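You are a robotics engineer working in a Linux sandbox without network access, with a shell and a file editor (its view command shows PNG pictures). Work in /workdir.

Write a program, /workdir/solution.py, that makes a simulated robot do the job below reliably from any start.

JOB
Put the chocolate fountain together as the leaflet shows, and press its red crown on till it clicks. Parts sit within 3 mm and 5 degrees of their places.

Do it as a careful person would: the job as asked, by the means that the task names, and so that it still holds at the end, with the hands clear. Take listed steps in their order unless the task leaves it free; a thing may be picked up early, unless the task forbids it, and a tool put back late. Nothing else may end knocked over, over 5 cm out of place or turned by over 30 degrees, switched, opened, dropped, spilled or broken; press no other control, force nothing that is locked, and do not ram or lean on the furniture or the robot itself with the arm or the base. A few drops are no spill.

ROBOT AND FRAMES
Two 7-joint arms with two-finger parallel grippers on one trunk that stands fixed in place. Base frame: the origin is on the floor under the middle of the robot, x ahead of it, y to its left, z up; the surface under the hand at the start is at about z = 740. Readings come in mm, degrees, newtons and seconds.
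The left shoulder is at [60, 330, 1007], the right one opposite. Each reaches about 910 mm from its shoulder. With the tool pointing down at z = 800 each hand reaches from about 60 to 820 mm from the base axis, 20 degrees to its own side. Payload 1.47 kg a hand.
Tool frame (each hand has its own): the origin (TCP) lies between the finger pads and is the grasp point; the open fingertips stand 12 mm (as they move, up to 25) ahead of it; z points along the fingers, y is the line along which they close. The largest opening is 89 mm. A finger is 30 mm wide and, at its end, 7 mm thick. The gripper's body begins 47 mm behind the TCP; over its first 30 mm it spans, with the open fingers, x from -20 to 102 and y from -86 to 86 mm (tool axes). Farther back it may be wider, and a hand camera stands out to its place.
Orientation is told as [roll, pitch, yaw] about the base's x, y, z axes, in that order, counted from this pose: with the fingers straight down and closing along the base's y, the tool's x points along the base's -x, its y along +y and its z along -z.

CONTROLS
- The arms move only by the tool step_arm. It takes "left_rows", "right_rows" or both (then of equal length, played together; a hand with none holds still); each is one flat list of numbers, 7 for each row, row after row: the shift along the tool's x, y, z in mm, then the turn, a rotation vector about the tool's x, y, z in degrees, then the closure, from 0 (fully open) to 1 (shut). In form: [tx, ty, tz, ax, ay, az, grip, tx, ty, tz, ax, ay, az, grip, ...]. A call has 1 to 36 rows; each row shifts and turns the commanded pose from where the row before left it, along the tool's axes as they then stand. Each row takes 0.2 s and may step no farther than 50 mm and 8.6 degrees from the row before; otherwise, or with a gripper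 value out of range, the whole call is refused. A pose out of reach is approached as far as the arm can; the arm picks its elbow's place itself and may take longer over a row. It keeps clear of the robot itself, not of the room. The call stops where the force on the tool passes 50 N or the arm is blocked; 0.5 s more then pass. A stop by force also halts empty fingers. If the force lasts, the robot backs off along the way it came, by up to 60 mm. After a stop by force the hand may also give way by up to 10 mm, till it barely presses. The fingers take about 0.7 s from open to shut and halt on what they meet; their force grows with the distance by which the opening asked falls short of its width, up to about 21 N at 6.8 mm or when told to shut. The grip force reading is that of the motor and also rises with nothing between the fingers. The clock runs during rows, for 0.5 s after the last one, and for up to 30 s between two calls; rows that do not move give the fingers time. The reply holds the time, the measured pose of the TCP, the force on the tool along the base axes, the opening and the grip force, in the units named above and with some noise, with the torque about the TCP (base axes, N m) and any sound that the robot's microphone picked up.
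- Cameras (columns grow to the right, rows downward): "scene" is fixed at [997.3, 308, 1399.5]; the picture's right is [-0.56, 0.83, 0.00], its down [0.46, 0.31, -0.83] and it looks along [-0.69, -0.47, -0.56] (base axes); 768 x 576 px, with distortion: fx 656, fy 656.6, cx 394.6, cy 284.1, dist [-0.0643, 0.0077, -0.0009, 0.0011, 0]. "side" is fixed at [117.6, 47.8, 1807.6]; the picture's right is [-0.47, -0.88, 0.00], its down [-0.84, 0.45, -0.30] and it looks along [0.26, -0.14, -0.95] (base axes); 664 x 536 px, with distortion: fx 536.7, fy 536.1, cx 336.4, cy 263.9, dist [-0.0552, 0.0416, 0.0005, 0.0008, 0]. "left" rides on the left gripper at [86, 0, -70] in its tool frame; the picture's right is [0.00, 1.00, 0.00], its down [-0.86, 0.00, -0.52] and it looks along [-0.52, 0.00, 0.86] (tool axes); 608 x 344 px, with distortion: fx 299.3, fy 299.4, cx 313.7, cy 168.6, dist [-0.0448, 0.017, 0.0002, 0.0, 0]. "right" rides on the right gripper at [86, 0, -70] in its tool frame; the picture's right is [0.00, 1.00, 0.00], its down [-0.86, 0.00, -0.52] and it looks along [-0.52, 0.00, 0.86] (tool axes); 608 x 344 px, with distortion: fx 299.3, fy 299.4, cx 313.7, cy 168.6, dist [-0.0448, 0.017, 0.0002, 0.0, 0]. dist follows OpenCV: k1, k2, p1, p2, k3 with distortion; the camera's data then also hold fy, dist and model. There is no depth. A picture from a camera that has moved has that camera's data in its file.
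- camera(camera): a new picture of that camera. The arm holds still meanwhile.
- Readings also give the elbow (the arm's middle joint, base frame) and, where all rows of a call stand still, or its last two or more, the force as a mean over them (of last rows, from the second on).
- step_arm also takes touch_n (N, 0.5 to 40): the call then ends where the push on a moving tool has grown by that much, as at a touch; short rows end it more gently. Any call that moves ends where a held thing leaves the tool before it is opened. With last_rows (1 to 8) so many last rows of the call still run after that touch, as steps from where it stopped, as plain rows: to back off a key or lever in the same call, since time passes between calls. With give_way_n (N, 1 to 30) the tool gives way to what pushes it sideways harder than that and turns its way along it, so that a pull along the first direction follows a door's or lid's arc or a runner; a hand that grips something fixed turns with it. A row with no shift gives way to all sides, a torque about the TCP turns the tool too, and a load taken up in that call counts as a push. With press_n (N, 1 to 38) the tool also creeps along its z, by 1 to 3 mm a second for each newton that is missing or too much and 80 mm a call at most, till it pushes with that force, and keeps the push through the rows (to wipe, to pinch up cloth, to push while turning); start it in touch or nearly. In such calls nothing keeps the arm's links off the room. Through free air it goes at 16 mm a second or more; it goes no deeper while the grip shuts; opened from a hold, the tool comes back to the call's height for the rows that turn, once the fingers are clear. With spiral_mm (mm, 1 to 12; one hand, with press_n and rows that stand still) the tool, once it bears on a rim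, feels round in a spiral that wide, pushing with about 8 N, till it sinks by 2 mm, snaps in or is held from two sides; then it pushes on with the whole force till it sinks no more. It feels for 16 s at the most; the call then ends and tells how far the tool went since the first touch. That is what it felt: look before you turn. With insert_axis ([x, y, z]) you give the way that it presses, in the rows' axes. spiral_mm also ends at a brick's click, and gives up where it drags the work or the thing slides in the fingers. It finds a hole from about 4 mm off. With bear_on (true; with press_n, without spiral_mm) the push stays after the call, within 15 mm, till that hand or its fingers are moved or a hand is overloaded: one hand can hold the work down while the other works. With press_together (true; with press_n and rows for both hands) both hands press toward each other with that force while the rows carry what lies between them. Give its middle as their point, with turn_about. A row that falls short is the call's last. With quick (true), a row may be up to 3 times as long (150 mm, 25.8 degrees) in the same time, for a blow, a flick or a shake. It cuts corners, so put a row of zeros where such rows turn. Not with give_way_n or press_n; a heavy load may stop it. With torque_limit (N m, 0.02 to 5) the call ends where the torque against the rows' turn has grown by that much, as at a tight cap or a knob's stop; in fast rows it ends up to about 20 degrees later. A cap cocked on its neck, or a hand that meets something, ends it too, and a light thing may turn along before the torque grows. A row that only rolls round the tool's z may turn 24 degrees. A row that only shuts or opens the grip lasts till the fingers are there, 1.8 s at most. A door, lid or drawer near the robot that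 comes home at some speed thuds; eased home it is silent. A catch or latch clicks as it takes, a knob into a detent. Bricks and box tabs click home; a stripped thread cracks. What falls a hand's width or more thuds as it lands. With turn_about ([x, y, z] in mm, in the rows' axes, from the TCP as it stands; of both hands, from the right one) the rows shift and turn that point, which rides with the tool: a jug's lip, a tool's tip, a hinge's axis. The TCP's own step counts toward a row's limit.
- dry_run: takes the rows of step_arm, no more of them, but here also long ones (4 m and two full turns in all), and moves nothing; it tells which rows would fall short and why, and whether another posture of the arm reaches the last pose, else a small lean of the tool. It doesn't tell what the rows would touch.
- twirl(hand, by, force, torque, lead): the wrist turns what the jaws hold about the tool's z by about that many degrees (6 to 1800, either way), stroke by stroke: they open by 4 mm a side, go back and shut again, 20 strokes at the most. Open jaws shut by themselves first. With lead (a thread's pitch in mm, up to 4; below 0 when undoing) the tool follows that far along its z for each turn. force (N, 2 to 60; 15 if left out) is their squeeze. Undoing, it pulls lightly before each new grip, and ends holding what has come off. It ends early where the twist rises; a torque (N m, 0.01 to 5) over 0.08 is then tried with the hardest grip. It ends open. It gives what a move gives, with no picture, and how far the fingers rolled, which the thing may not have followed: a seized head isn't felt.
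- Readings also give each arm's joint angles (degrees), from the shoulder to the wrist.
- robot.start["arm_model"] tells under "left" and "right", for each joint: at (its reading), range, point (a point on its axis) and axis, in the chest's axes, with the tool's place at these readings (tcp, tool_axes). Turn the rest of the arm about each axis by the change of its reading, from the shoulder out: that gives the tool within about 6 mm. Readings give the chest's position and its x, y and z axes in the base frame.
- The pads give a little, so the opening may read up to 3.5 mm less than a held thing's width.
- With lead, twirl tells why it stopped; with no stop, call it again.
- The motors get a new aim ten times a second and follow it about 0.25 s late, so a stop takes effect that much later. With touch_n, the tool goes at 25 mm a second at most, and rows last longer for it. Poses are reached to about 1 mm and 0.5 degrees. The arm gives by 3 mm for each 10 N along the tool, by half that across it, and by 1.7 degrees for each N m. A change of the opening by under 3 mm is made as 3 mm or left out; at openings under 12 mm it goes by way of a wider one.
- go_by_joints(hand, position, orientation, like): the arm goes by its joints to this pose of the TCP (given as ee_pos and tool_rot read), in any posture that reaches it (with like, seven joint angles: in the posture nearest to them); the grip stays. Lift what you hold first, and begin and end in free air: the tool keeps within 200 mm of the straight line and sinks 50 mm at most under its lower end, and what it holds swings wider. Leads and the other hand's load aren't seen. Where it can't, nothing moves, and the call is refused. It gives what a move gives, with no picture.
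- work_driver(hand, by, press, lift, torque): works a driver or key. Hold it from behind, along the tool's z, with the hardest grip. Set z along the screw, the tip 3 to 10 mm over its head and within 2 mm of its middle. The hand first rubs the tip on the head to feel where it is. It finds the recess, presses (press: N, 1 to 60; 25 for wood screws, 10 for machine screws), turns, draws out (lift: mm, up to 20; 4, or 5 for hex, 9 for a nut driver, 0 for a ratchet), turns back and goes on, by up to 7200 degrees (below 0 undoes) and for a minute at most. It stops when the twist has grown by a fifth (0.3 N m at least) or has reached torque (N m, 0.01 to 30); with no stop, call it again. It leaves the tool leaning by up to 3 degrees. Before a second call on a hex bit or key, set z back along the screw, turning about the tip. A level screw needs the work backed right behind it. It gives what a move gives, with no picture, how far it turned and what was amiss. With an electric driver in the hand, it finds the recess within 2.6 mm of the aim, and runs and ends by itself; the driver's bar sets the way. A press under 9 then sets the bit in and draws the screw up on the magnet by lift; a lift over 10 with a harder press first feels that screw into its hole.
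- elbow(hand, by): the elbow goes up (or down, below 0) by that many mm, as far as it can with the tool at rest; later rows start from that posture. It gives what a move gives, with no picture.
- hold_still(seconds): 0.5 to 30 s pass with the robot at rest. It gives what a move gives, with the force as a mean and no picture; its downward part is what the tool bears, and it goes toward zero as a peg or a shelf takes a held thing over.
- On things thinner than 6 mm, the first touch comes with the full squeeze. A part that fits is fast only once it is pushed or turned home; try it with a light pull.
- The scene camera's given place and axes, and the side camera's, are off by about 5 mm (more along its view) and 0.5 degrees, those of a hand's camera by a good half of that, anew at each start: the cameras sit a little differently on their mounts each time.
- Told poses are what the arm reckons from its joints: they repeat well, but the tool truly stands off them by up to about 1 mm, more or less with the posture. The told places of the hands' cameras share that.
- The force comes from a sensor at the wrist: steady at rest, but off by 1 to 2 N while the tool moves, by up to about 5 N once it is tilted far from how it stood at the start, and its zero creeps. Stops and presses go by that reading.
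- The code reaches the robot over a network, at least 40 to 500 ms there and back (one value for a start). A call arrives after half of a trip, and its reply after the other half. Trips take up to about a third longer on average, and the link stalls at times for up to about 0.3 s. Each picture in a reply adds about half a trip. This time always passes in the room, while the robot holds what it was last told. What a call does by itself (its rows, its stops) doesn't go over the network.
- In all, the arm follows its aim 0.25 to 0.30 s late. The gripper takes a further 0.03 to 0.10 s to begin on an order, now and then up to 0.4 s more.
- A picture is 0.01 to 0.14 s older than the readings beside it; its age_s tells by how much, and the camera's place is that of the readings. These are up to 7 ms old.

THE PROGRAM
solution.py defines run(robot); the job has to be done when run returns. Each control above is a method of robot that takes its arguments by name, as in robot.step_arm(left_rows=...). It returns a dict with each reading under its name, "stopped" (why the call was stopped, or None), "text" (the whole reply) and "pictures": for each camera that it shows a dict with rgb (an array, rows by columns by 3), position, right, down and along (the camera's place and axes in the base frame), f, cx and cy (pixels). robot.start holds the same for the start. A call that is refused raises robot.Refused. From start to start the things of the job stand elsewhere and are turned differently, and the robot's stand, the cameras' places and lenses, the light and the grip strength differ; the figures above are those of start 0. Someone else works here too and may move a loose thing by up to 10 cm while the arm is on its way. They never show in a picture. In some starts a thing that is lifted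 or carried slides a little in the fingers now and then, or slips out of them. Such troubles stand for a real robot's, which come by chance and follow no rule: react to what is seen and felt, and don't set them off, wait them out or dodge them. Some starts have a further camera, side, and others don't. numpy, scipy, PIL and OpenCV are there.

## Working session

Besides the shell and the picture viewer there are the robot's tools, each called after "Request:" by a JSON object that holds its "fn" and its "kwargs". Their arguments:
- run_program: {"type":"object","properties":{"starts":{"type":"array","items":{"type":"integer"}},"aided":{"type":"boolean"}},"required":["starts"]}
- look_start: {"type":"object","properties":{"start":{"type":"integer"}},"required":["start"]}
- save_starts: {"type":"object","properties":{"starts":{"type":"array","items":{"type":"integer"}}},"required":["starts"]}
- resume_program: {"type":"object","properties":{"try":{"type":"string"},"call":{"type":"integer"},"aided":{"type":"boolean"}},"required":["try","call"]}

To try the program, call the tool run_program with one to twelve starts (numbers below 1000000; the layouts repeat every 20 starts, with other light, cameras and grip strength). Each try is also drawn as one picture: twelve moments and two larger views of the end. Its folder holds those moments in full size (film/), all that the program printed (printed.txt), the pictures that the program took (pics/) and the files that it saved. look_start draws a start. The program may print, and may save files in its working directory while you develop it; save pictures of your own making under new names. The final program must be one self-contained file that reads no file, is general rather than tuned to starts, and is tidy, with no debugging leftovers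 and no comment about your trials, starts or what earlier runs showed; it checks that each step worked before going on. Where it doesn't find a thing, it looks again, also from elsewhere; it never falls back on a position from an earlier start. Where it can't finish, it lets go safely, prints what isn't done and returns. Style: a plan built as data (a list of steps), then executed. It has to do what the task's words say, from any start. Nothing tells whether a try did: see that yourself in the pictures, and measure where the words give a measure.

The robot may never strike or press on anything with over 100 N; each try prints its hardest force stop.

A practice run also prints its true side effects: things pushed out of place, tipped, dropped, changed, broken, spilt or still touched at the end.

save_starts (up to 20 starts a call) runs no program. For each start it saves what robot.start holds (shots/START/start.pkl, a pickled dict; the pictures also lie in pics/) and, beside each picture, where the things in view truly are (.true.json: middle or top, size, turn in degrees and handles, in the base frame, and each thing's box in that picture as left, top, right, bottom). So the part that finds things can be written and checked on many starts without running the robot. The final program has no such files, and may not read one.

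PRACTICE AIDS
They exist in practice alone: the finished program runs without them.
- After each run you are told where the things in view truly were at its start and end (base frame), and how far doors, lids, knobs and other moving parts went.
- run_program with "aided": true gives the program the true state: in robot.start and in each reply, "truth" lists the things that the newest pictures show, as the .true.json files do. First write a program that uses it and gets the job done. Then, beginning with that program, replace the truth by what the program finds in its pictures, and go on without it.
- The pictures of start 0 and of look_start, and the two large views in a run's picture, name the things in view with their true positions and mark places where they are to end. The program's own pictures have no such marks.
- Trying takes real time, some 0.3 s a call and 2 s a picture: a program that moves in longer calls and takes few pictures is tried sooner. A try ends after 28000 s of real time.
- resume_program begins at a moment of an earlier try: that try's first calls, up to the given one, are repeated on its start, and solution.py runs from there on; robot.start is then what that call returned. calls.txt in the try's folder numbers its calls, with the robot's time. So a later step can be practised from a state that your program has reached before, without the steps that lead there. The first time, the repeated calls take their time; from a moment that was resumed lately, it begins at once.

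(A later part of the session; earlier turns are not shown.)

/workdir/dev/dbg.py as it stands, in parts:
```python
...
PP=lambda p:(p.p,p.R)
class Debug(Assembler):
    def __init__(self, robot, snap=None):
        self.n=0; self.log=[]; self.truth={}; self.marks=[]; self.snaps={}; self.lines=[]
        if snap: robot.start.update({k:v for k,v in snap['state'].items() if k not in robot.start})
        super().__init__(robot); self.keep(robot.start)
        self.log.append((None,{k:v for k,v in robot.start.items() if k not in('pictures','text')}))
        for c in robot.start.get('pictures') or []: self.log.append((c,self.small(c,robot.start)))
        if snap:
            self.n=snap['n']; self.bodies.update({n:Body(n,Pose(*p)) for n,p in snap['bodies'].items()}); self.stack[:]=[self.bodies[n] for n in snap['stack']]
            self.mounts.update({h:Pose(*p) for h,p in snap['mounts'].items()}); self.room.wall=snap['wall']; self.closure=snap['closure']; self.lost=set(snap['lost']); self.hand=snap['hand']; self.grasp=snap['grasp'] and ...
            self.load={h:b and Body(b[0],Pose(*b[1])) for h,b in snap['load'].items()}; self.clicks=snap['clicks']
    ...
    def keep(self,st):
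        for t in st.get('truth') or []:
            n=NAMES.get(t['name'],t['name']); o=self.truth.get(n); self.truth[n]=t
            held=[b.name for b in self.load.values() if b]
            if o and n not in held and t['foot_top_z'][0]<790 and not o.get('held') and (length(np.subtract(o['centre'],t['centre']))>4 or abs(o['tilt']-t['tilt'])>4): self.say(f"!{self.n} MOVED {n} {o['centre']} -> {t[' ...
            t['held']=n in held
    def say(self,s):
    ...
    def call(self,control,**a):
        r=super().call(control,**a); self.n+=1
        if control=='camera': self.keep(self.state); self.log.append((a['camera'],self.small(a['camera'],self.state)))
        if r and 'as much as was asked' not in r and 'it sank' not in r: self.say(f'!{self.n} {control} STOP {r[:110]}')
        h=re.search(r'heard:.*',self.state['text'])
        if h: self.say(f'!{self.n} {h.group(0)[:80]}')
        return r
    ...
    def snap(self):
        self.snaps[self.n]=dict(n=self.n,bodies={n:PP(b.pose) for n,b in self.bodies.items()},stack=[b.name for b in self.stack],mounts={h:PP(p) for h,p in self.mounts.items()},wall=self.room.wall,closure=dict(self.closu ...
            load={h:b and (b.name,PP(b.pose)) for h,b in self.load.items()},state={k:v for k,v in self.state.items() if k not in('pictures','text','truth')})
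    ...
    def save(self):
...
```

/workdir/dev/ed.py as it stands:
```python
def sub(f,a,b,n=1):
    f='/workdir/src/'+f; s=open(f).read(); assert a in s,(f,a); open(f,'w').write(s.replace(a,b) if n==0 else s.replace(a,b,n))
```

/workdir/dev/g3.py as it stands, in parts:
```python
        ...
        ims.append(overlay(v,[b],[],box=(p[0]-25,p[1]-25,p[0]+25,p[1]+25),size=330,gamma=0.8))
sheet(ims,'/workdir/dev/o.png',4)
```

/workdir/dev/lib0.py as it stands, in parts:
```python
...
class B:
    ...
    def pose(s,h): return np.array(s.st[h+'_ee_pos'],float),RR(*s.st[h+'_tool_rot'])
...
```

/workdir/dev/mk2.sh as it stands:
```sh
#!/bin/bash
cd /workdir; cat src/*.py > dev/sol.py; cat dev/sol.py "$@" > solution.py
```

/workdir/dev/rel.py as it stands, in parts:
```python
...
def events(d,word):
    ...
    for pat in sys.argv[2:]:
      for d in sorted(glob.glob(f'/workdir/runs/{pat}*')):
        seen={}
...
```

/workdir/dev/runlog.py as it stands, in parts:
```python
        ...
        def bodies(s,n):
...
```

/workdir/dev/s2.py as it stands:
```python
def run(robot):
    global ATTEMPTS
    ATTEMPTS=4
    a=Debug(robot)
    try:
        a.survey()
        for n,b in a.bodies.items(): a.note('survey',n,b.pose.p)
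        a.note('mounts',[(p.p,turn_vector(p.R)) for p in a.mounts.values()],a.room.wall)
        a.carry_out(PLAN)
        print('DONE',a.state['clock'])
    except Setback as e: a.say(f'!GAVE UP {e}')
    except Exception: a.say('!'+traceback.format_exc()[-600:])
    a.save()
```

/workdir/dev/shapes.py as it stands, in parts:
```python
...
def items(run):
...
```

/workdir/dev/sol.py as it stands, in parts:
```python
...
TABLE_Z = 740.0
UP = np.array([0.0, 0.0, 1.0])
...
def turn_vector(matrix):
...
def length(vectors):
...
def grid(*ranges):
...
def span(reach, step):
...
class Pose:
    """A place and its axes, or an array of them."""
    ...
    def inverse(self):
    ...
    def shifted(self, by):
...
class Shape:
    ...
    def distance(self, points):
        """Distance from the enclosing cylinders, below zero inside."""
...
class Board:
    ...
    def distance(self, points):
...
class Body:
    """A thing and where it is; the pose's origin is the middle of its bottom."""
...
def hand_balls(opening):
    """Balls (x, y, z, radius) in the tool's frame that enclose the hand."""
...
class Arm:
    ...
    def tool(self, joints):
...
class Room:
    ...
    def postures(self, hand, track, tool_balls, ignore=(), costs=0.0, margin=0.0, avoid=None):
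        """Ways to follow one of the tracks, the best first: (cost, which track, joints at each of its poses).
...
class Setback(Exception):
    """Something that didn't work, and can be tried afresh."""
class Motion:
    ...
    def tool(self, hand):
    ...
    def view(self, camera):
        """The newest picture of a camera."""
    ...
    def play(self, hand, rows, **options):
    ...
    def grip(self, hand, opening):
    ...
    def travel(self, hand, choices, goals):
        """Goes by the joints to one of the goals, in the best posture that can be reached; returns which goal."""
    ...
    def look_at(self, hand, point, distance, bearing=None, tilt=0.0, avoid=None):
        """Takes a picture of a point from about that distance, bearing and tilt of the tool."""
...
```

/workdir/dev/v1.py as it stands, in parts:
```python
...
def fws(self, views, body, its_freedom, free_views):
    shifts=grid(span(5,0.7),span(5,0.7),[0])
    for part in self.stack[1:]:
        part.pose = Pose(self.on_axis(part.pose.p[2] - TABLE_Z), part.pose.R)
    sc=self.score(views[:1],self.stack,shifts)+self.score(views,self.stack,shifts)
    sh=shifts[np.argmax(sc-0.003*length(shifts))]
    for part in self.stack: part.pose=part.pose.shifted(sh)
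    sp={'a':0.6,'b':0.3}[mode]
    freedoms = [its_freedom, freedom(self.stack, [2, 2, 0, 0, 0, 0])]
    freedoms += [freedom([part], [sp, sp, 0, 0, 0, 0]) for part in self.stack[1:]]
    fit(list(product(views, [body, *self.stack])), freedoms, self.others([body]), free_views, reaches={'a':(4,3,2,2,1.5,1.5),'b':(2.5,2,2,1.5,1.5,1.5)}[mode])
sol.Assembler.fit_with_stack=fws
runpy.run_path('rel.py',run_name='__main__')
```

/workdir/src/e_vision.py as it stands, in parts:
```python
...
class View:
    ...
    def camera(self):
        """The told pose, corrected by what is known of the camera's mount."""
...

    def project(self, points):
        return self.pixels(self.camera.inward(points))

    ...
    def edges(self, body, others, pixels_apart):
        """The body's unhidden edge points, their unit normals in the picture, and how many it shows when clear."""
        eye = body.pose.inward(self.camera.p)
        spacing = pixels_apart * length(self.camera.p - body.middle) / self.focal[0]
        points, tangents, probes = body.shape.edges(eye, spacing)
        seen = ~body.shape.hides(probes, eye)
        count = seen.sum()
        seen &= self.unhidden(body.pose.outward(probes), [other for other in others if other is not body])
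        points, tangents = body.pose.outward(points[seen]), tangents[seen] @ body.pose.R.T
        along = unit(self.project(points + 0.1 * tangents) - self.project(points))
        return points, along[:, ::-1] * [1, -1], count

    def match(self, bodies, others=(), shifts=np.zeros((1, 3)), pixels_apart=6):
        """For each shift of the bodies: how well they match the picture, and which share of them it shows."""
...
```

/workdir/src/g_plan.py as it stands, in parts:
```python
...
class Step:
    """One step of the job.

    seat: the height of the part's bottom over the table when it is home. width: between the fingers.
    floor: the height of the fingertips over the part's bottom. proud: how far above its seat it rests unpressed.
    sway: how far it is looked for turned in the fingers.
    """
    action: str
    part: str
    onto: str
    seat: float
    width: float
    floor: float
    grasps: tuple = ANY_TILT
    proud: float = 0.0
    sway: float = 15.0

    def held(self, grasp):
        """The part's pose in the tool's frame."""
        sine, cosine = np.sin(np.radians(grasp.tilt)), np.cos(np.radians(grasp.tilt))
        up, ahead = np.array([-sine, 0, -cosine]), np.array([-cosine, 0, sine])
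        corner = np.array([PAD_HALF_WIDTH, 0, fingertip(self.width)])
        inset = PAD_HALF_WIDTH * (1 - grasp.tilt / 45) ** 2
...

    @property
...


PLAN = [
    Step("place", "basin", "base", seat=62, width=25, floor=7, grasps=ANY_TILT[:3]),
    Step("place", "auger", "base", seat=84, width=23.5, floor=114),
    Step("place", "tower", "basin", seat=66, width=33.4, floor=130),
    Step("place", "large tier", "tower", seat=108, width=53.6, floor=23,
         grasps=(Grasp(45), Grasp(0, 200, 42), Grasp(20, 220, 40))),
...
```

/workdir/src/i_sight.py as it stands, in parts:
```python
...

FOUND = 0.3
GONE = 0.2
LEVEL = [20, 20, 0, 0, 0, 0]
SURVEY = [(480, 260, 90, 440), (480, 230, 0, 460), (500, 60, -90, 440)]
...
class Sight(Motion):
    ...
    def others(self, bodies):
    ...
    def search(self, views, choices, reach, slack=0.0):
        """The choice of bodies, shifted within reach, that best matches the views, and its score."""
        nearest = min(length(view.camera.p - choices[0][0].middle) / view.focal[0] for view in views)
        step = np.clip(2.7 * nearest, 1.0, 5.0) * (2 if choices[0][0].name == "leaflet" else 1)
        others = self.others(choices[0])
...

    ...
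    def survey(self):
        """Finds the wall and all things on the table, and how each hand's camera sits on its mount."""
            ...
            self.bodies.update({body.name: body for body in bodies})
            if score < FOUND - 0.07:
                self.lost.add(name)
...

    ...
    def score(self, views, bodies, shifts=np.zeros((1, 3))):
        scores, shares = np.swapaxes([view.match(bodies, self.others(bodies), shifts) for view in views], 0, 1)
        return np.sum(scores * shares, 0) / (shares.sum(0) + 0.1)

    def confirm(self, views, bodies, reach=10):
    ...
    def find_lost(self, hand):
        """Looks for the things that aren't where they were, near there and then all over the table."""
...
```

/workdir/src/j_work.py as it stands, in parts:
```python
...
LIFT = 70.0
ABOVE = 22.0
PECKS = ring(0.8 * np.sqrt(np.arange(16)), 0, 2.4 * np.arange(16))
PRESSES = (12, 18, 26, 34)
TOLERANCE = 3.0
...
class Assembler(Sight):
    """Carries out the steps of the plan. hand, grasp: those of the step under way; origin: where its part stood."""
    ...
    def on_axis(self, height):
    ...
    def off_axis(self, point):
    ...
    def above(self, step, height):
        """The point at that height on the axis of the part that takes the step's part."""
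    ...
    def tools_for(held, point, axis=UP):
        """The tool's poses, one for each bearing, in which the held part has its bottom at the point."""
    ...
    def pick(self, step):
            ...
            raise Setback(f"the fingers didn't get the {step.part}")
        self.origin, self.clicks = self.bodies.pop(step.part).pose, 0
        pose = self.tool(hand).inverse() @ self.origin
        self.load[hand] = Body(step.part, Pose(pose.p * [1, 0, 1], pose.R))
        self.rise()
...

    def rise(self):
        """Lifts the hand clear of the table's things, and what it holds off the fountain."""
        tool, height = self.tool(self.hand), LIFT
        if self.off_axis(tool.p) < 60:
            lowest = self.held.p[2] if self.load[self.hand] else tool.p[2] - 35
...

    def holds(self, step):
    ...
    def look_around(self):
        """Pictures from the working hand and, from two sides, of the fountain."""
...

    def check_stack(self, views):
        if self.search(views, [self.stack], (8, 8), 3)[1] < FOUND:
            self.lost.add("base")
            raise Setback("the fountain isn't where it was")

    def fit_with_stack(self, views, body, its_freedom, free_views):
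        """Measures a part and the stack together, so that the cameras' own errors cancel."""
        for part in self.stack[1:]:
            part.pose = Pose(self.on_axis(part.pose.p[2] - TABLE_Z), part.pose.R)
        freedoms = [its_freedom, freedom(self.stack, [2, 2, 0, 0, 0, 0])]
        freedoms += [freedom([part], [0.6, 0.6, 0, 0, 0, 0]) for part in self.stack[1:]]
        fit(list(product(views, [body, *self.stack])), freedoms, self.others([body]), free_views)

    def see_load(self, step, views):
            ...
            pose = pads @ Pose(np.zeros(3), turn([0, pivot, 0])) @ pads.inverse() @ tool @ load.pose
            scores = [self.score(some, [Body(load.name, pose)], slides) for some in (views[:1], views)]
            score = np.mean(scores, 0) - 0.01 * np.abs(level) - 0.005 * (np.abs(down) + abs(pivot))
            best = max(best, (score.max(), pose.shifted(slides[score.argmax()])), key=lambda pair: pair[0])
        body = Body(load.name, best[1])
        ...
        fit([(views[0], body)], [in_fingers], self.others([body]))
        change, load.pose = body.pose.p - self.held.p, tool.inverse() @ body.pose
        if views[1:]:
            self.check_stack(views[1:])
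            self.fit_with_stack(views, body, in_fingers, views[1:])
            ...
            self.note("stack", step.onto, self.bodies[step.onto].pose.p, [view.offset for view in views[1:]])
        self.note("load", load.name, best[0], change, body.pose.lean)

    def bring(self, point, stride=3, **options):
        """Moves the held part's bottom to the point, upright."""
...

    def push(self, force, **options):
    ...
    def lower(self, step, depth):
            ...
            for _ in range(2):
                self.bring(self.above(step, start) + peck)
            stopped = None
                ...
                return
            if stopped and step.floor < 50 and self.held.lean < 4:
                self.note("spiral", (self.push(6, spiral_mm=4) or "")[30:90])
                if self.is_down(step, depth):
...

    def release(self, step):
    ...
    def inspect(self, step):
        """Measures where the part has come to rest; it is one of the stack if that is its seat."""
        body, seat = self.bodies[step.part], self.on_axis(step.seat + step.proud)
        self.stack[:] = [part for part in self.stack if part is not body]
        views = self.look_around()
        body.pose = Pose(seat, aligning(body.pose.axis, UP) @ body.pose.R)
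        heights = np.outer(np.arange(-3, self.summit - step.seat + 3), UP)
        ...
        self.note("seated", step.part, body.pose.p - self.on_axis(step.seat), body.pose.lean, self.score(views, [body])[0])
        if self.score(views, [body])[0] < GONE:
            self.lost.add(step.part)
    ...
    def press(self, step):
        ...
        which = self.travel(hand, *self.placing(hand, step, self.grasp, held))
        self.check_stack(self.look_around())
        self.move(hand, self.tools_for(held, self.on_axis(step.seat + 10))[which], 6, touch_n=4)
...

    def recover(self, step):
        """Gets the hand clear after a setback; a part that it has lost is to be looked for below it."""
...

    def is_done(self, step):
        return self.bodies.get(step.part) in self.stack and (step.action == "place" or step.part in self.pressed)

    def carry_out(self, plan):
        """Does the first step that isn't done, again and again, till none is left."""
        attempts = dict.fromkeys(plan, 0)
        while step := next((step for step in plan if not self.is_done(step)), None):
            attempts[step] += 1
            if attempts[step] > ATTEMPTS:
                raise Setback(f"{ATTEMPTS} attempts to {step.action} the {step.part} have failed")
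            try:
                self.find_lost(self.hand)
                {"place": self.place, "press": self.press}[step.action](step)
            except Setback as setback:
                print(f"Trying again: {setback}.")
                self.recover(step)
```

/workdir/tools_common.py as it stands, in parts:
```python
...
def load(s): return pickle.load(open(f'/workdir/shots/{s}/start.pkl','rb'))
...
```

```bash
cd /workdir; cat > /tmp/e.py <<'E'
import sys; sys.path.insert(0,'/workdir/dev')
from ed import sub
sub('i_sight.py','''        scores, shares = np.swapaxes([view.match(bodies, self.others(bodies), shifts) for view in views], 0, 1)
        return np.sum(scores * shares, 0) / (shares.sum(0) + 0.1)
''','''        """How well the views show the shifted bodies; the sharper views count for more."""
        scores, shares = np.swapaxes([view.match(bodies, self.others(bodies), shifts) for view in views], 0, 1)
        sharpness = np.array([view.sharpness(bodies[0].middle) for view in views])
        return sharpness @ (scores * shares) / (sharpness @ shares + 0.1 * sharpness.mean())
''')
sub('i_sight.py','''        nearest = min(length(view.camera.p - choices[0][0].middle) / view.focal[0] for view in views)
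        step = np.clip(2.7 * nearest, 1.0, 5.0) *''','''        sharpness = max(view.sharpness(choices[0][0].middle) for view in views)
        step = np.clip(2.7 / sharpness, 1.0, 5.0) *''')
sub('e_vision.py','''    def project(self, points):''','''    def sharpness(self, point):
        """Pixels for each mm at the point's distance."""
        return self.focal[0] / length(self.camera.p - point)

    def project(self, points):''')
sub('e_vision.py','''        spacing = pixels_apart * length(self.camera.p - body.middle) / self.focal[0]
        points, tangents, probes = body.shape.edges(eye, spacing)''','''        points, tangents, probes = body.shape.edges(eye, pixels_apart / self.sharpness(body.middle))''')
sub('j_work.py','''    def check_stack(self, views):
        if self.search(views, [self.stack], (8, 8), 3)[1] < FOUND:
            self.lost.add("base")
            raise Setback("the fountain isn't where it was")
''','''    def find_stack(self, views):
        """Corrects where the stack stands by a fine search, which the double edges of rims can't mislead."""
        shifts = grid(span(7, 0.7), span(7, 0.7), [0])
        for part in self.stack:
            part.pose = Pose(self.on_axis(part.pose.p[2] - TABLE_Z), part.pose.R)
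        scores = self.score(views, self.stack, shifts) - 0.002 * length(shifts)
        self.note("find stack", scores.max(), shifts[scores.argmax()])
        if scores.max() < FOUND - 0.05:
            self.lost.add("base")
            raise Setback("the fountain isn't where it was")
        for part in self.stack:
            part.pose = part.pose.shifted(shifts[scores.argmax()])
''')
sub('j_work.py','''        for part in self.stack[1:]:
            part.pose = Pose(self.on_axis(part.pose.p[2] - TABLE_Z), part.pose.R)
        freedoms = [its''','''        freedoms = [its''')
sub('j_work.py','[0.6, 0.6, 0, 0, 0, 0]','[0.4, 0.4, 0, 0, 0, 0]')
sub('j_work.py','self.others([body]), free_views)','self.others([body]), free_views,\n            reaches=(3, 2, 2, 1.5, 1.5, 1.5))')
sub('j_work.py','''            scores = [self.score(some, [Body(load.name, pose)], slides) for some in (views[:1], views)]
            score = np.mean(scores, 0) - 0.01 * np.abs(level) - 0.005 * (np.abs(down) + abs(pivot))
''','''            score = self.score(views, [Body(load.name, pose)], slides)
            score -= 0.01 * np.abs(level) + 0.005 * (np.abs(down) + abs(pivot))
''')
sub('j_work.py','self.check_stack(views[1:])','self.find_stack(views)')
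sub('j_work.py','self.check_stack(self.look_around())','self.find_stack(self.look_around())')
sub('j_work.py','''        body, seat = self.bodies[step.part], self.on_axis(step.seat + step.proud)
        self.stack[:] = [part for part in self.stack if part is not body]
        views = self.look_around()
        body.pose = Pose(seat, aligning''','''        body, views = self.bodies[step.part], self.look_around()
        self.stack[:] = [part for part in self.stack if part is not body]
        self.find_stack(views)
        body.pose = Pose(self.on_axis(step.seat), aligning''')
sub('j_work.py','def bring(self, point, stride=3,','def bring(self, point, stride=1.5,')
sub('j_work.py','self.bring(self.above(step, start) + peck)','self.bring(self.above(step, start) + peck, 4)')
sub('j_work.py','''            if stopped and step.floor < 50 and self.held.lean < 4:
                self.note("spiral", (self.push(6, spiral_mm=4) or "")[30:90])''','''            if stopped and step.spiral and self.held.lean < 4:
                self.note("spiral", (self.push(6, spiral_mm=step.spiral) or "")[30:90])''')
sub('g_plan.py','''    sway: how far it is looked for turned in the fingers.''','''    sway: how far it is looked for turned in the fingers. spiral: how wide the hand may feel round where it catches.''')
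sub('g_plan.py','''    sway: float = 15.0
''','''    sway: float = 15.0
    spiral: float = 4.0
''')
sub('g_plan.py','floor=114)','floor=114, spiral=0)')
sub('g_plan.py','floor=130)','floor=130, spiral=0)')
sub('g_plan.py','sway=0)','sway=0, spiral=0)')
E
python /tmp/e.py; bash dev/mk2.sh dev/dbg.py dev/s2.py; cd dev; cat > ins.py <<'E'
from rel import *
rng=np.random.default_rng(0); R={}
for pat in sys.argv[1:]:
  for d in sorted(glob.glob(f'/workdir/runs/{pat}*')):
    for n,a,V,T,sn in events(d,'seated'):
        part=[s for s in PLAN if s.part not in sn['stack']][0].part if True else None
        step=[s for s in PLAN if s.part==part][0]
        if part not in T or 'base' not in T: continue
        sh=np.r_[T['base']['centre'][:2]+rng.normal(size=2)*1.5-a.stack[0].pose.p[:2],0]
        for b in a.stack: b.pose=b.pose.shifted(sh)
        a.look_around=lambda:V; out={}
        def note(w,*x):
            out[w]=x
            if w=='seated': out['rel']=a.bodies[part].pose.p-a.above(step,step.seat)
        a.note=note
        try: a.inspect(step)
        except Setback as e: print(d[-11:],n,e)
        if 'seated' not in out: continue
        tr=np.r_[np.subtract(T[part]['centre'],T[step.onto]['centre'])[:2],T[part]['foot_top_z'][0]-740-step.seat]
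        e=out['rel']-tr
        R.setdefault(part,[]).append([*e,out['seated'][2],out['seated'][3],out['find stack'][0],length(out['rel'])])
        if length(e)>2: print(d[-11:],n,part,out['rel'],tr,out['seated'][2:])
for k,v in R.items(): v=np.array(v); print(f'{k:12s}',len(v),'mean z',v[:,2].mean().round(1),'rms',np.sqrt(np.mean(v[:,:4]**2,0)),'max lean',v[:,3].max().round(1),'min score',v[:,4:6].min(0),'max off',v[:,6].max().round(1))
E
export OMP_NUM_THREADS=1; (python rel.py 1.5 017 018 > /tmp/a.txt &  python ins.py 017 018 > /tmp/b.txt; wait); cat /tmp/a.txt /tmp/b.txt
```

```text
017_start22 151 large tier [ 0.39 -1.89] 0.7 lean 0.5 0
017_start22 282 guide [-0.23 -5.7 ] -1.4 lean 1.8 0
017_start27 118 tower [1.81 0.47] 0.4 lean 0.9 1
017_start27 280 guide [-1.43 -3.61] 2.4 lean 0.0 5
018_start25 116 tower [-2.14  0.11] 0.1 lean 0.5 0
018_start29 473 guide [ 0.91 -3.98] 3.1 lean 0.7 13
basin        11 rms [0.3  0.42 0.37 0.15] max 0.7
auger        12 rms [0.59 0.73 0.64 0.37] max 1.5
tower        14 rms [0.94 0.46 0.25 0.35] max 2.1
large tier   11 rms [0.4  0.83 0.63 0.32] max 1.9
middle tier  13 rms [0.4  0.65 0.63 0.45] max 1.2
small tier   15 rms [0.51 0.41 0.49 0.42] max 0.8
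crown        13 rms [0.72 0.65 1.05 0.56] max 1.7
guide        15 rms [0.62 2.16 1.28 3.71] max 5.7
017_start21 74 the auger isn't on the fountain
017_start21 74 auger [-0.03 -0.51  0.17] [ 25. 286. -74.] (np.float64(0.7881657242728942), np.float64(0.017620981018042384))
017_start21 100 the tower isn't on the fountain
017_start21 100 tower [ 0.7  -0.75 27.7 ] [117. 185. -66.] (np.float64(0.2936417829153235), np.float64(-0.04926762837946634))
017_start21 129 the large tier isn't on the fountain
017_start21 129 large tier [-0.01 -1.25 18.67] [-192. -129. -108.] (np.float64(0.3821853244845197), np.float64(0.1825831047730905))
017_start21 163 the middle tier isn't on the fountain
017_start21 163 middle tier [-0.25 -1.43  0.66] [-138. -358. -143.] (np.float64(0.5219991390385597), np.float64(0.02183566811195755))
017_start21 191 the small tier isn't on the fountain
017_start21 191 small tier [-0.25 -0.09 -2.79] [ -47. -186. -178.] (np.float64(0.9575988061652068), np.float64(0.1169975695550217))
017_start21 230 the crown isn't on the fountain
017_start21 230 crown [ 0.06 -0.92 -2.28] [  59. -275. -214.] (np.float64(1.1715273785224463), np.float64(0.018959700083688323))
017_start21 263 the guide isn't on the fountain
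017_start21 263 guide [-0.38  0.51 -3.51] [  52. -393. -230.] (np.float64(1.779476301012154), np.float64(0.09274864098538706))
017_start22 77 the auger isn't on the fountain
017_start22 77 auger [ 0.87 -0.51 -0.06] [202. 240. -74.] (np.float64(1.2640990051889436), np.float64(0.04580066043683764))
017_start22 103 the tower isn't on the fountain
017_start22 103 tower [  0.04   0.7  138.6 ] [306. 180. -66.] (np.float64(0.1891793533157945), np.float64(0.010643209560726905))
017_start22 133 the large tier isn't on the fountain
017_start22 133 large tier [ 0.53  0.03 -1.74] [ -27. -172. -108.] (np.float64(0.5543055484869133), np.float64(0.1882944911632581))
017_start22 164 the middle tier isn't on the fountain
017_start22 164 middle tier [ 0.61 -0.62 -2.69] [ -53. -325. -143.] (np.float64(1.3890740247789621), np.float64(-0.043208516640955354))
017_start22 196 the small tier isn't on the fountain
017_start22 196 small tier [ 0.19 -0.68 -1.02] [ 201. -352. -178.] (np.float64(0.9684175044677451), np.float64(0.09455057124381702))
017_start22 224 the crown isn't on the fountain
017_start22 224 crown [-0.09 -0.41 -3.1 ] [ 182. -219. -214.] (np.float64(0.9026268501832166), np.float64(0.024166275749860324))
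017_start22 256 the guide doesn't sit right
017_start22 256 guide [ 0.43 -1.38 11.58] [ 103. -193. -230.] (np.float64(1.4099066932106574), np.float64(0.2094054520129733))
017_start27 77 the auger isn't on the fountain
017_start27 77 auger [-0.41 -0.73  5.64] [ 71. 250. -74.] (np.float64(0.7287011072694268), np.float64(0.03440083753736452))
017_start27 103 the tower isn't on the fountain
017_start27 103 tower [  0.08   0.13 143.12] [ 84. 136. -66.] (np.float64(0.14462008191029818), np.float64(-0.012033474934859524))
017_start27 139 the large tier isn't on the fountain
017_start27 139 large tier [-0.   -0.3   3.74] [-137. -147. -108.] (np.float64(0.38944712943054344), np.float64(0.18526600944682542))
017_start27 170 the middle tier isn't on the fountain
017_start27 170 middle tier [ 0.25  0.02 -0.77] [-128. -341. -143.] (np.float64(1.4212140807668268), np.float64(-0.005584409082229893))
017_start27 198 the small tier isn't on the fountain
017_start27 198 small tier [ 1.13 -0.46 -0.7 ] [  75. -163. -178.] (np.float64(2.0116708149632743), np.float64(0.1128465497954606))
017_start27 225 the crown isn't on the fountain
017_start27 225 crown [ 0.35 -0.71 -2.96] [  -6. -299. -214.] (np.float64(1.722367640555203), np.float64(0.02661092030064529))
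017_start27 259 the guide isn't on the fountain
017_start27 259 guide [ 0.15  0.22 -2.85] [ 118. -382. -230.] (np.float64(0.9529982445095706), np.float64(0.014032657473484193))
018_start24 73 the auger isn't on the fountain
018_start24 73 auger [ 0.69 -0.11 -3.33] [130. 220. -74.] (np.float64(0.829609586087365), np.float64(0.004081759142154331))
018_start24 97 the tower isn't on the fountain
018_start24 97 tower [  0.4    0.93 141.48] [172. 105. -66.] (np.float64(0.4328823144881068), np.float64(0.011080242250405829))
018_start24 125 the large tier isn't on the fountain
018_start24 125 large tier [ 0.64 -0.29 -0.1 ] [ -75. -225. -108.] (np.float64(0.759178919590433), np.float64(0.15321778638947334))
018_start24 155 the middle tier isn't on the fountain
018_start24 155 middle tier [ 0.45  0.45 19.41] [-126. -391. -143.] (np.float64(0.5337196930825311), np.float64(0.024502733551838556))
018_start24 181 the small tier isn't on the fountain
018_start24 181 small tier [ 1.07 -0.91 -0.78] [  72. -176. -178.] (np.float64(1.8016851988389415), np.float64(0.12237420106194878))
018_start24 224 the crown isn't on the fountain
018_start24 224 crown [ 1.79 -0.26  3.29] [ 138. -295. -214.] (np.float64(1.6255092317130515), np.float64(0.025539239859642217))
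018_start24 263 the guide isn't on the fountain
018_start24 263 guide [ 1.69 -0.95  1.95] [  54. -302. -230.] (np.float64(1.9761649392959943), np.float64(0.15060096830155179))
018_start25 75 the auger isn't on the fountain
018_start25 75 auger [ 0.31 -0.45 -1.98] [196. 231. -74.] (np.float64(0.49819213271829177), np.float64(0.08562430025407397))
018_start25 99 the tower isn't on the fountain
018_start25 99 tower [-0.18 -0.1  23.98] [155. -61. -66.] (np.float64(0.3450799787665814), np.float64(-0.07990664563165889))
018_start25 134 the large tier isn't on the fountain
018_start25 134 large tier [ 0.77 -0.65 -4.39] [ -81. -175. -108.] (np.float64(0.586717948081198), np.float64(0.163633706828991))
018_start25 163 the middle tier isn't on the fountain
018_start25 163 middle tier [ 0.56  0.15 20.41] [ -92. -382. -143.] (np.float64(0.5941229733884813), np.float64(-0.03195950728111152))
018_start25 189 the small tier isn't on the fountain
018_start25 189 small tier [ 2.24 -0.51 -1.79] [  57. -152. -178.] (np.float64(0.8898263262628083), np.float64(0.11281564599339872))
018_start25 250 the crown isn't on the fountain
018_start25 250 crown [-0.16  0.74 -0.58] [  49. -289. -214.] (np.float64(2.822007598293549), np.float64(0.0265632272868425))
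018_start25 290 the guide isn't on the fountain
018_start25 290 guide [-0.61 -0.81 14.26] [ 193. -274. -230.] (np.float64(2.1552141830285767), np.float64(0.17343316272043863))
018_start29 73 the auger isn't on the fountain
018_start29 73 auger [ 1.32 -1.08  3.15] [112. 203. -74.] (np.float64(0.7795749436562603), np.float64(0.05030447671211988))
018_start29 172 the tower isn't on the fountain
018_start29 172 tower [-1.04  0.68 27.31] [-12. 134. -66.] (np.float64(0.44130450544469263), np.float64(-0.04070366060504602))
018_start29 327 the large tier isn't on the fountain
018_start29 327 large tier [ 0.45 -1.31 -2.02] [-164.  -92. -108.] (np.float64(0.7575289801472749), np.float64(0.14625813240439664))
018_start29 354 the middle tier isn't on the fountain
018_start29 354 middle tier [1.67 0.76 0.78] [ -74. -309. -143.] (np.float64(2.2085893384653783), np.float64(0.011179136621043275))
018_start29 379 the small tier isn't on the fountain
018_start29 379 small tier [ 0.25  0.38 -0.43] [ -42. -173. -178.] (np.float64(0.6249723266250945), np.float64(0.12207331519050621))
018_start29 408 the crown isn't on the fountain
018_start29 408 crown [-0.26  0.31 -4.46] [  36. -285. -214.] (np.float64(0.5470584994092242), np.float64(0.019734604833208557))
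018_start29 447 the guide isn't on the fountain
018_start29 447 guide [ 0.55 -0.67 -2.45] [  59. -192. -230.] (np.float64(0.7903232157593897), np.float64(0.11753784879702207))
018_start30 73 the auger isn't on the fountain
018_start30 73 auger [ 0.34 -0.32 -0.36] [243. 132. -74.] (np.float64(0.6872881619858321), np.float64(0.020882285409935867))
018_start30 96 the tower isn't on the fountain
018_start30 96 tower [ 0.4   0.33 -2.44] [ 44. 133. -66.] (np.float64(0.3592769264238869), np.float64(-0.06358886601089704))
018_start30 124 the large tier isn't on the fountain
018_start30 124 large tier [ 0.16 -0.55 -2.91] [ -55. -168. -108.] (np.float64(1.5825992657915762), np.float64(0.15545410130878015))
018_start30 152 the middle tier isn't on the fountain
018_start30 152 middle tier [-0.33 -0.24 19.2 ] [ -30. -341. -143.] (np.float64(1.4263929787463785), np.float64(0.01917347209154683))
018_start30 192 the small tier isn't on the fountain
018_start30 192 small tier [-0.16 -0.49 -0.63] [ 150.  -91. -178.] (np.float64(1.5116006774695545), np.float64(0.13198147428480408))
018_start30 219 the crown isn't on the fountain
018_start30 219 crown [ 0.29 -0.95 -2.35] [-122.  -50. -214.] (np.float64(1.5733842346390643), np.float64(0.02259777423350193))
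018_start30 257 the guide doesn't sit right
018_start30 257 guide [-0.11 -0.04 10.91] [ 122. -277. -230.] (np.float64(1.9911611475719304), np.float64(0.2133039664356665))
auger        8 mean z 65.2 rms [146.77 213.3   69.7    0.78] max lean 1.3 min score [0.   0.58] max off 5.7
tower        7 mean z 137.4 rms [155.71 138.89 150.36   0.33] max lean 0.4 min score [-0.08  0.58] max off 143.1
large tier   7 mean z 109.6 rms [118.85 162.39 109.85   0.81] max lean 1.6 min score [0.15 0.6 ] max off 18.7
middle tier  7 mean z 151.1 rms [ 99.61 350.51 151.48   1.3 ] max lean 2.2 min score [-0.04  0.56] max off 20.4
small tier   7 mean z 176.8 rms [107.12 198.66 176.84   1.34] max lean 2.0 min score [0.09 0.62] max off 2.9
crown        11 mean z 135.2 rms [ 81.97 205.94 169.31   1.37] max lean 2.8 min score [0.02 0.61] max off 4.5
guide        14 mean z 117.6 rms [ 78.24 209.8  165.73   1.2 ] max lean 2.2 min score [0.01 0.62] max off 14.3
```

```bash
cd /workdir/dev; python - <<'E'
s=open('ins.py').read()
s=s.replace("part=[s for s in PLAN if s.part not in sn['stack']][0].part if True else None","part=[s.part for s in PLAN if s.part in a.bodies and a.bodies[s.part].pose.p[2]>790][-1]")
s=s.replace("out['seated'][2:])","np.round(out['seated'][2:],2))")
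open('ins.py','w').write(s)
E
OMP_NUM_THREADS=1 python ins.py 017 018 | tail -20
```

```text
basin        7 mean z -0.2 rms [0.46 0.53 0.59 0.32] max lean 0.5 min score [0.52 0.39] max off 1.1
auger        8 mean z 0.4 rms [0.44 0.46 0.57 0.28] max lean 0.4 min score [0.3  0.68] max off 1.4
tower        7 mean z -0.1 rms [0.5  0.73 0.22 0.19] max lean 0.4 min score [0.44 0.69] max off 1.1
large tier   7 mean z 0.2 rms [0.52 0.65 0.52 0.55] max lean 0.7 min score [0.4  0.57] max off 1.6
middle tier  7 mean z 0.1 rms [0.5  0.38 0.17 0.29] max lean 0.4 min score [0.51 0.64] max off 1.3
small tier   7 mean z 0.0 rms [0.37 0.24 0.09 0.19] max lean 0.3 min score [0.51 0.64] max off 1.1
crown        11 mean z 0.4 rms [0.41 0.39 0.44 0.96] max lean 1.5 min score [0.62 0.61] max off 1.7
guide        7 mean z 0.9 rms [0.56 0.38 1.03 0.4 ] max lean 0.6 min score [0.29 0.63] max off 1.9
```

```bash
cd /workdir; cat > /tmp/e.py <<'E'
import sys; sys.path.insert(0,'/workdir/dev')
from ed import sub
sub('i_sight.py','FOUND = 0.3\n','FOUND = 0.3\nLIKELY = 0.24\n')
sub('i_sight.py','FOUND - 0.07','LIKELY')
sub('j_work.py','FOUND - 0.05','LIKELY')
sub('j_work.py','self.score(views, [body])[0] < GONE','self.score(views, [body])[0] < LIKELY')
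sub('j_work.py','''                self.note("spiral", (self.push(6, spiral_mm=step.spiral) or "")[30:90])''','''                self.push(6, spiral_mm=step.spiral)
                self.note("spiral", (self.state["stopped"] or "")[30:70])''')
sub('j_work.py','''        change, load.pose = body.pose.p - self.held.p, tool.inverse() @ body.pose
''','''        self.note("slide", load.name, body.pose.p - self.held.p)
        load.pose = tool.inverse() @ body.pose
''')
sub('j_work.py','best[0], change, body.pose.lean','best[0], body.pose.lean')
sub('j_work.py','''        self.origin, self.clicks = self.bodies.pop(step.part).pose, 0
        pose = self.tool(hand).inverse() @ self.origin
''','''        if self.off_axis(body.pose.p) > NEAR_AXIS:
            self.origin = body.pose.p
        pose, self.clicks = self.tool(hand).inverse() @ self.bodies.pop(step.part).pose, 0
''')
sub('j_work.py','if self.off_axis(tool.p) < 60:','if self.off_axis(tool.p) < NEAR_AXIS:')
sub('j_work.py','ABOVE = 22.0\n','ABOVE = 22.0\nNEAR_AXIS = 60.0\n')
s=open('/workdir/src/j_work.py').read()
i=s.index('    def recover(self, step):'); j=s.index('    def is_done')
s=s[:i]+'''    def set_down(self, step):
        """Puts the held part back where it stood."""
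        hand = self.hand
        track = [self.tools_for(self.load[hand].pose, self.origin + height * UP) for height in (LIFT, 0)]
        self.travel(hand, self.room.postures(hand, track, hand_balls(step.opening), ["peg"]), track[0])
        for peck in PECKS:
            self.bring(self.origin + peck + 20 * UP, 4, touch_n=8)
            self.bring(self.origin + peck - 8 * UP, touch_n=4)
            if not self.holds(step) or self.held.p[2] < self.origin[2] + 8:
                break
        self.release(step)

    def recover(self, step):
        """Gets the hand clear after a setback. A part that it still holds is put back, to be gripped afresh."""
        self.play(self.hand, np.zeros((3, 6)))
        if self.holds(step):
            self.rise()
            if not self.lost:
                self.set_down(step)
        elif self.load[self.hand]:
            self.note("slipped", step.part, self.held.p)
            self.release(step)
            if self.off_axis(self.bodies[step.part].pose.p) < NEAR_AXIS:
                self.inspect(step)
            else:
                self.lost.add(step.part)
        else:
            self.grip(self.hand, step.opening)
            self.rise()

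'''+s[j:]
i=s.index('    def is_done')
s=s[:i]+'''    def is_done(self, step):
        return self.bodies.get(step.part) in self.stack and (step.action == "place" or step.part in self.pressed)

    def pending(self, plan):
        return [step for step in plan if not self.is_done(step)]

    def carry_out(self, plan):
        """Works at the first step that isn't done, till none is left."""
        actions, attempts = {"place": self.place, "press": self.press}, dict.fromkeys(plan, 0)
        while self.pending(plan):
            step = self.pending(plan)[0]
            attempts[step] += 1
            if attempts[step] > ATTEMPTS:
                raise Setback(f"{ATTEMPTS} attempts to {step.action} the {step.part} have failed")
            try:
                self.find_lost(self.hand)
                actions[step.action](step)
            except Setback as setback:
                print(f"Trying again: {setback}.")
                with suppress(Setback):
                    self.recover(step)

    def withdraw(self, plan):
        """Puts down what the hand may still hold, and takes it away from the fountain."""
        hand = self.hand
        with suppress(Setback, self.robot.Refused):
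            if self.load[hand]:
                self.set_down(self.pending(plan)[0])
            if self.stack:
                self.look_at(hand, self.on_axis(140), 380, self.room.arms[hand].side * -80, 30)
'''
open('/workdir/src/j_work.py','w').write(s)
E
python /tmp/e.py
cat > dev/run.py <<'E'


def run(robot):
    assembler = Assembler(robot)
    try:
        assembler.survey()
        assembler.carry_out(PLAN)
    except (Setback, robot.Refused) as reason:
        print(f"Stopping: {reason}.")
    assembler.withdraw(PLAN)
    undone = [f"{step.action} the {step.part}" for step in assembler.pending(PLAN)]
    print(f"Not done: {', '.join(undone)}." if undone else "The fountain is together, and its crown has clicked.")
E
cat > dev/s2.py <<'E'
def run(robot):
    global ATTEMPTS
    ATTEMPTS=4
    a=Debug(robot)
    try:
        a.survey()
        for n,b in a.bodies.items(): a.note('survey',n,b.pose.p)
        a.note('mounts',[(p.p,turn_vector(p.R)) for p in a.mounts.values()],a.room.wall)
        a.carry_out(PLAN)
        print('DONE')
    except Setback as e: a.say(f'!GAVE UP {e}')
    except Exception: a.say('!'+traceback.format_exc()[-600:])
    a.save()
    a.withdraw(PLAN)
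E
python - <<'E'
s=open('/workdir/dev/dbg.py').read()
s=s.replace("self.origin=snap['origin'] and Pose(*snap['origin'])","self.origin=snap['origin']; self.pressed=set(snap.get('pressed',()))").replace("origin=self.origin and PP(self.origin),","origin=self.origin,pressed=set(self.pressed),")
s=s.replace("if h: self.say(f'!{self.n} {h.group(0)[:80]}')","if h: self.say(('' if 'snap' in h.group(0) else '!')+f'{self.n} {h.group(0)[:80]}')")
open('/workdir/dev/dbg.py','w').write(s)
E
bash dev/mk2.sh dev/dbg.py dev/s2.py; python -c "import solution"
```

```text
(no output)
```

Request:
{"fn": "run_program", "kwargs": {"starts": [33,34,35,36,38,39], "aided": true}}

```text
start 33: the program ran to its end; ended at 556 s after 280 calls; force stops 0; side effects: none; picture: runs/019_start33/film.png
truly, at the start (base frame, mm): fountain base middle [364.0, 15.0, 789.0], turned -179.0 degrees; fountain basin middle [361.0, 215.0, 758.0], turned 8.0 degrees; fountain auger middle [606.0, 153.0, 827.0], turned -75.0 degrees; fountain tower middle [543.0, 62.0, 820.0], turned -107.0 degrees; large fountain tier middle [342.0, -201.0, 757.0], turned -94.0 degrees; middle fountain tier middle [373.0, -361.0, 755.0], turned 162.0 degrees; small fountain tier middle [509.0, -39.0, 754.0], turned -167.0 degrees; auger guide middle [509.0, -393.0, 756.0], turned 32.0 degrees; fountain crown middle [492.0, -162.0, 755.0], turned -134.0 degrees; drying peg middle [606.0, 153.0, 752.0], turned -75.0 degrees; fountain leaflet middle [722.0, -222.0, 873.0], turned -90.0 degrees
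truly, at the end (base frame, mm): fountain base middle [364.0, 15.0, 789.0], turned -179.0 degrees; fountain basin middle [364.0, 15.0, 821.0], turned -22.0 degrees; fountain auger middle [364.0, 15.0, 901.0], turned -115.0 degrees; fountain tower middle [365.0, 14.0, 886.0], turned -96.0 degrees; large fountain tier middle [365.0, 13.0, 865.0], turned -107.0 degrees; middle fountain tier middle [365.0, 14.0, 898.0], turned -87.0 degrees; small fountain tier middle [365.0, 13.0, 932.0], turned 178.0 degrees; auger guide middle [364.0, 14.0, 987.0], turned 96.0 degrees; fountain crown middle [365.0, 14.0, 969.0], turned -104.0 degrees; drying peg middle [606.0, 153.0, 752.0], turned -75.0 degrees
DONE

start 34: the program ran to its end; ended at 521 s after 298 calls; force stops 0; side effects: none; picture: runs/019_start34/film.png
truly, at the start (base frame, mm): fountain base middle [405.0, 5.0, 789.0], turned -95.0 degrees; fountain basin middle [378.0, 253.0, 758.0], turned -90.0 degrees; fountain auger middle [571.0, 226.0, 827.0], turned -126.0 degrees; fountain tower middle [610.0, 121.0, 820.0], turned 115.0 degrees; large fountain tier middle [339.0, -171.0, 757.0], turned -5.0 degrees; middle fountain tier middle [361.0, -359.0, 755.0], turned -83.0 degrees; small fountain tier middle [562.0, -266.0, 754.0], turned -170.0 degrees; auger guide middle [543.0, -146.0, 756.0], turned -26.0 degrees; fountain crown middle [552.0, 1.0, 755.0], turned 61.0 degrees; drying peg middle [571.0, 226.0, 752.0], turned -126.0 degrees
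truly, at the end (base frame, mm): fountain base middle [405.0, 5.0, 789.0], turned -95.0 degrees; fountain basin middle [404.0, 5.0, 821.0], turned -121.0 degrees; fountain auger middle [405.0, 5.0, 901.0], turned -149.0 degrees; fountain tower middle [404.0, 5.0, 886.0], turned 71.0 degrees; large fountain tier middle [405.0, 4.0, 865.0], turned -34.0 degrees; middle fountain tier middle [405.0, 5.0, 898.0], turned -6.0 degrees; small fountain tier middle [404.0, 5.0, 932.0], turned -127.0 degrees; auger guide middle [405.0, 5.0, 987.0], turned -11.0 degrees; fountain crown middle [404.0, 5.0, 969.0], turned 31.0 degrees; drying peg middle [571.0, 226.0, 752.0], turned -126.0 degrees
!54 MOVED basin [378.0, 253.0, 758.0] -> [381.0, 201.0, 759.0] tilt 0
Trying again: the basin isn't where it was.
DONE

start 35: the program ran to its end; ended at 532 s after 297 calls; force stops 0; side effects: none; picture: runs/019_start35/film.png
truly, at the start (base frame, mm): fountain base middle [483.0, 6.0, 789.0], turned -93.0 degrees; fountain basin middle [422.0, 251.0, 758.0], turned -5.0 degrees; fountain auger middle [647.0, 143.0, 827.0], turned -94.0 degrees; fountain tower middle [637.0, -16.0, 820.0], turned -2.0 degrees; large fountain tier middle [440.0, -179.0, 757.0], turned -63.0 degrees; middle fountain tier middle [414.0, -358.0, 755.0], turned -150.0 degrees; small fountain tier middle [600.0, -220.0, 754.0], turned -111.0 degrees; auger guide middle [548.0, -354.0, 756.0], turned 57.0 degrees; fountain crown middle [354.0, -12.0, 755.0], turned 2.0 degrees; drying peg middle [647.0, 143.0, 752.0], turned -94.0 degrees
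truly, at the end (base frame, mm): fountain base middle [483.0, 6.0, 789.0], turned -93.0 degrees; fountain basin middle [484.0, 6.0, 821.0], turned -33.0 degrees; fountain auger middle [483.0, 6.0, 901.0], turned -109.0 degrees; fountain tower middle [483.0, 5.0, 886.0], turned 0.0 degrees; large fountain tier middle [483.0, 4.0, 865.0], turned -79.0 degrees; middle fountain tier middle [483.0, 5.0, 898.0], turned -60.0 degrees; small fountain tier middle [484.0, 5.0, 932.0], turned -66.0 degrees; auger guide middle [484.0, 5.0, 987.0], turned 102.0 degrees; fountain crown middle [483.0, 5.0, 969.0], turned 16.0 degrees; drying peg middle [647.0, 143.0, 752.0], turned -94.0 degrees; fountain leaflet middle [813.0, -239.0, 873.0], turned -83.0 degrees
DONE

start 36: the program ran to its end; ended at 523 s after 282 calls; force stops 0; side effects: none; picture: runs/019_start36/film.png
truly, at the start (base frame, mm): fountain base middle [451.0, -14.0, 789.0], turned -91.0 degrees; fountain basin middle [365.0, 243.0, 758.0], turned -56.0 degrees; fountain auger middle [608.0, 219.0, 827.0], turned -87.0 degrees; fountain tower middle [646.0, 59.0, 820.0], turned -33.0 degrees; large fountain tier middle [345.0, -174.0, 757.0], turned -94.0 degrees; middle fountain tier middle [357.0, -367.0, 755.0], turned 93.0 degrees; small fountain tier middle [539.0, -149.0, 754.0], turned -91.0 degrees; auger guide middle [518.0, -356.0, 756.0], turned 127.0 degrees; fountain crown middle [519.0, -271.0, 755.0], turned -75.0 degrees; fountain leaflet middle [734.0, -213.0, 873.0], turned -83.0 degrees; drying peg middle [608.0, 219.0, 752.0], turned -87.0 degrees
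truly, at the end (base frame, mm): fountain base middle [451.0, -14.0, 789.0], turned -91.0 degrees; fountain basin middle [451.0, -14.0, 821.0], turned -89.0 degrees; fountain auger middle [451.0, -14.0, 901.0], turned -110.0 degrees; fountain tower middle [451.0, -14.0, 886.0], turned -33.0 degrees; large fountain tier middle [450.0, -14.0, 865.0], turned -108.0 degrees; middle fountain tier middle [451.0, -14.0, 898.0], turned 172.0 degrees; small fountain tier middle [450.0, -15.0, 932.0], turned -94.0 degrees; auger guide middle [452.0, -15.0, 987.0], turned 142.0 degrees; fountain crown middle [451.0, -14.0, 969.0], turned -50.0 degrees; fountain leaflet middle [734.0, -213.0, 873.0], turned -83.0 degrees; drying peg middle [608.0, 220.0, 752.0], turned -87.0 degrees
!253 step_arm STOP stopped in row 3 (right hand): the held thing left the tool; the commanded pose is now the measured one
DONE

start 38: the program ran to its end; ended at 419 s after 270 calls; force stops 0; side effects: none; picture: runs/019_start38/film.png
truly, at the start (base frame, mm): fountain base middle [393.0, 22.0, 789.0], turned -90.0 degrees; fountain basin middle [353.0, 252.0, 758.0], turned -13.0 degrees; fountain auger middle [583.0, 183.0, 827.0], turned -92.0 degrees; fountain tower middle [578.0, 37.0, 820.0], turned 61.0 degrees; large fountain tier middle [361.0, -157.0, 757.0], turned -94.0 degrees; middle fountain tier middle [391.0, -352.0, 755.0], turned 99.0 degrees; small fountain tier middle [582.0, -79.0, 754.0], turned 176.0 degrees; auger guide middle [517.0, -175.0, 756.0], turned 2.0 degrees; fountain crown middle [574.0, -273.0, 755.0], turned -77.0 degrees; fountain leaflet middle [764.0, -221.0, 873.0], turned -96.0 degrees; drying peg middle [583.0,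 183.0, 752.0], turned -92.0 degrees
truly, at the end (base frame, mm): fountain base middle [393.0, 22.0, 789.0], turned -90.0 degrees; fountain basin middle [393.0, 22.0, 821.0], turned -43.0 degrees; fountain auger middle [393.0, 22.0, 901.0], turned -130.0 degrees; fountain tower middle [393.0, 22.0, 886.0], turned 46.0 degrees; large fountain tier middle [394.0, 21.0, 865.0], turned -107.0 degrees; middle fountain tier middle [393.0, 22.0, 898.0], turned 156.0 degrees; small fountain tier middle [393.0, 22.0, 932.0], turned -169.0 degrees; auger guide middle [394.0, 21.0, 987.0], turned 32.0 degrees; fountain crown middle [393.0, 22.0, 969.0], turned -33.0 degrees; drying peg middle [583.0, 183.0, 752.0], turned -92.0 degrees
DONE

start 39: the program ran to its end; ended at 482 s after 305 calls; force stops 0; side effects: none; picture: runs/019_start39/film.png
truly, at the start (base frame, mm): fountain base middle [435.0, 3.0, 789.0], turned -4.0 degrees; fountain basin middle [415.0, 210.0, 758.0], turned -165.0 degrees; fountain auger middle [659.0, 91.0, 827.0], turned -73.0 degrees; fountain tower middle [594.0, 1.0, 820.0], turned -29.0 degrees; large fountain tier middle [408.0, -165.0, 757.0], turned -91.0 degrees; middle fountain tier middle [464.0, -382.0, 755.0], turned -1.0 degrees; small fountain tier middle [609.0, -144.0, 754.0], turned 84.0 degrees; auger guide middle [550.0, -237.0, 756.0], turned 78.0 degrees; fountain crown middle [641.0, -305.0, 755.0], turned -71.0 degrees; drying peg middle [659.0, 91.0, 752.0], turned -73.0 degrees; fountain leaflet middle [835.0, -227.0, 873.0], turned -103.0 degrees
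truly, at the end (base frame, mm): fountain base middle [435.0, 3.0, 789.0], turned -4.0 degrees; fountain basin middle [435.0, 3.0, 821.0], turned 169.0 degrees; fountain auger middle [435.0, 3.0, 901.0], turned -97.0 degrees; fountain tower middle [435.0, 4.0, 886.0], turned -31.0 degrees; large fountain tier middle [435.0, 4.0, 865.0], turned -96.0 degrees; middle fountain tier middle [435.0, 4.0, 898.0], turned 57.0 degrees; small fountain tier middle [434.0, 4.0, 932.0], turned 110.0 degrees; auger guide middle [434.0, 4.0, 987.0], turned 108.0 degrees; fountain crown middle [435.0, 4.0, 969.0], turned -23.0 degrees; drying peg middle [659.0, 91.0, 752.0], turned -73.0 degrees
!268 step_arm STOP stopped in row 2 (right hand): the held thing left the tool; the commanded pose is now the measured one
DONE
```

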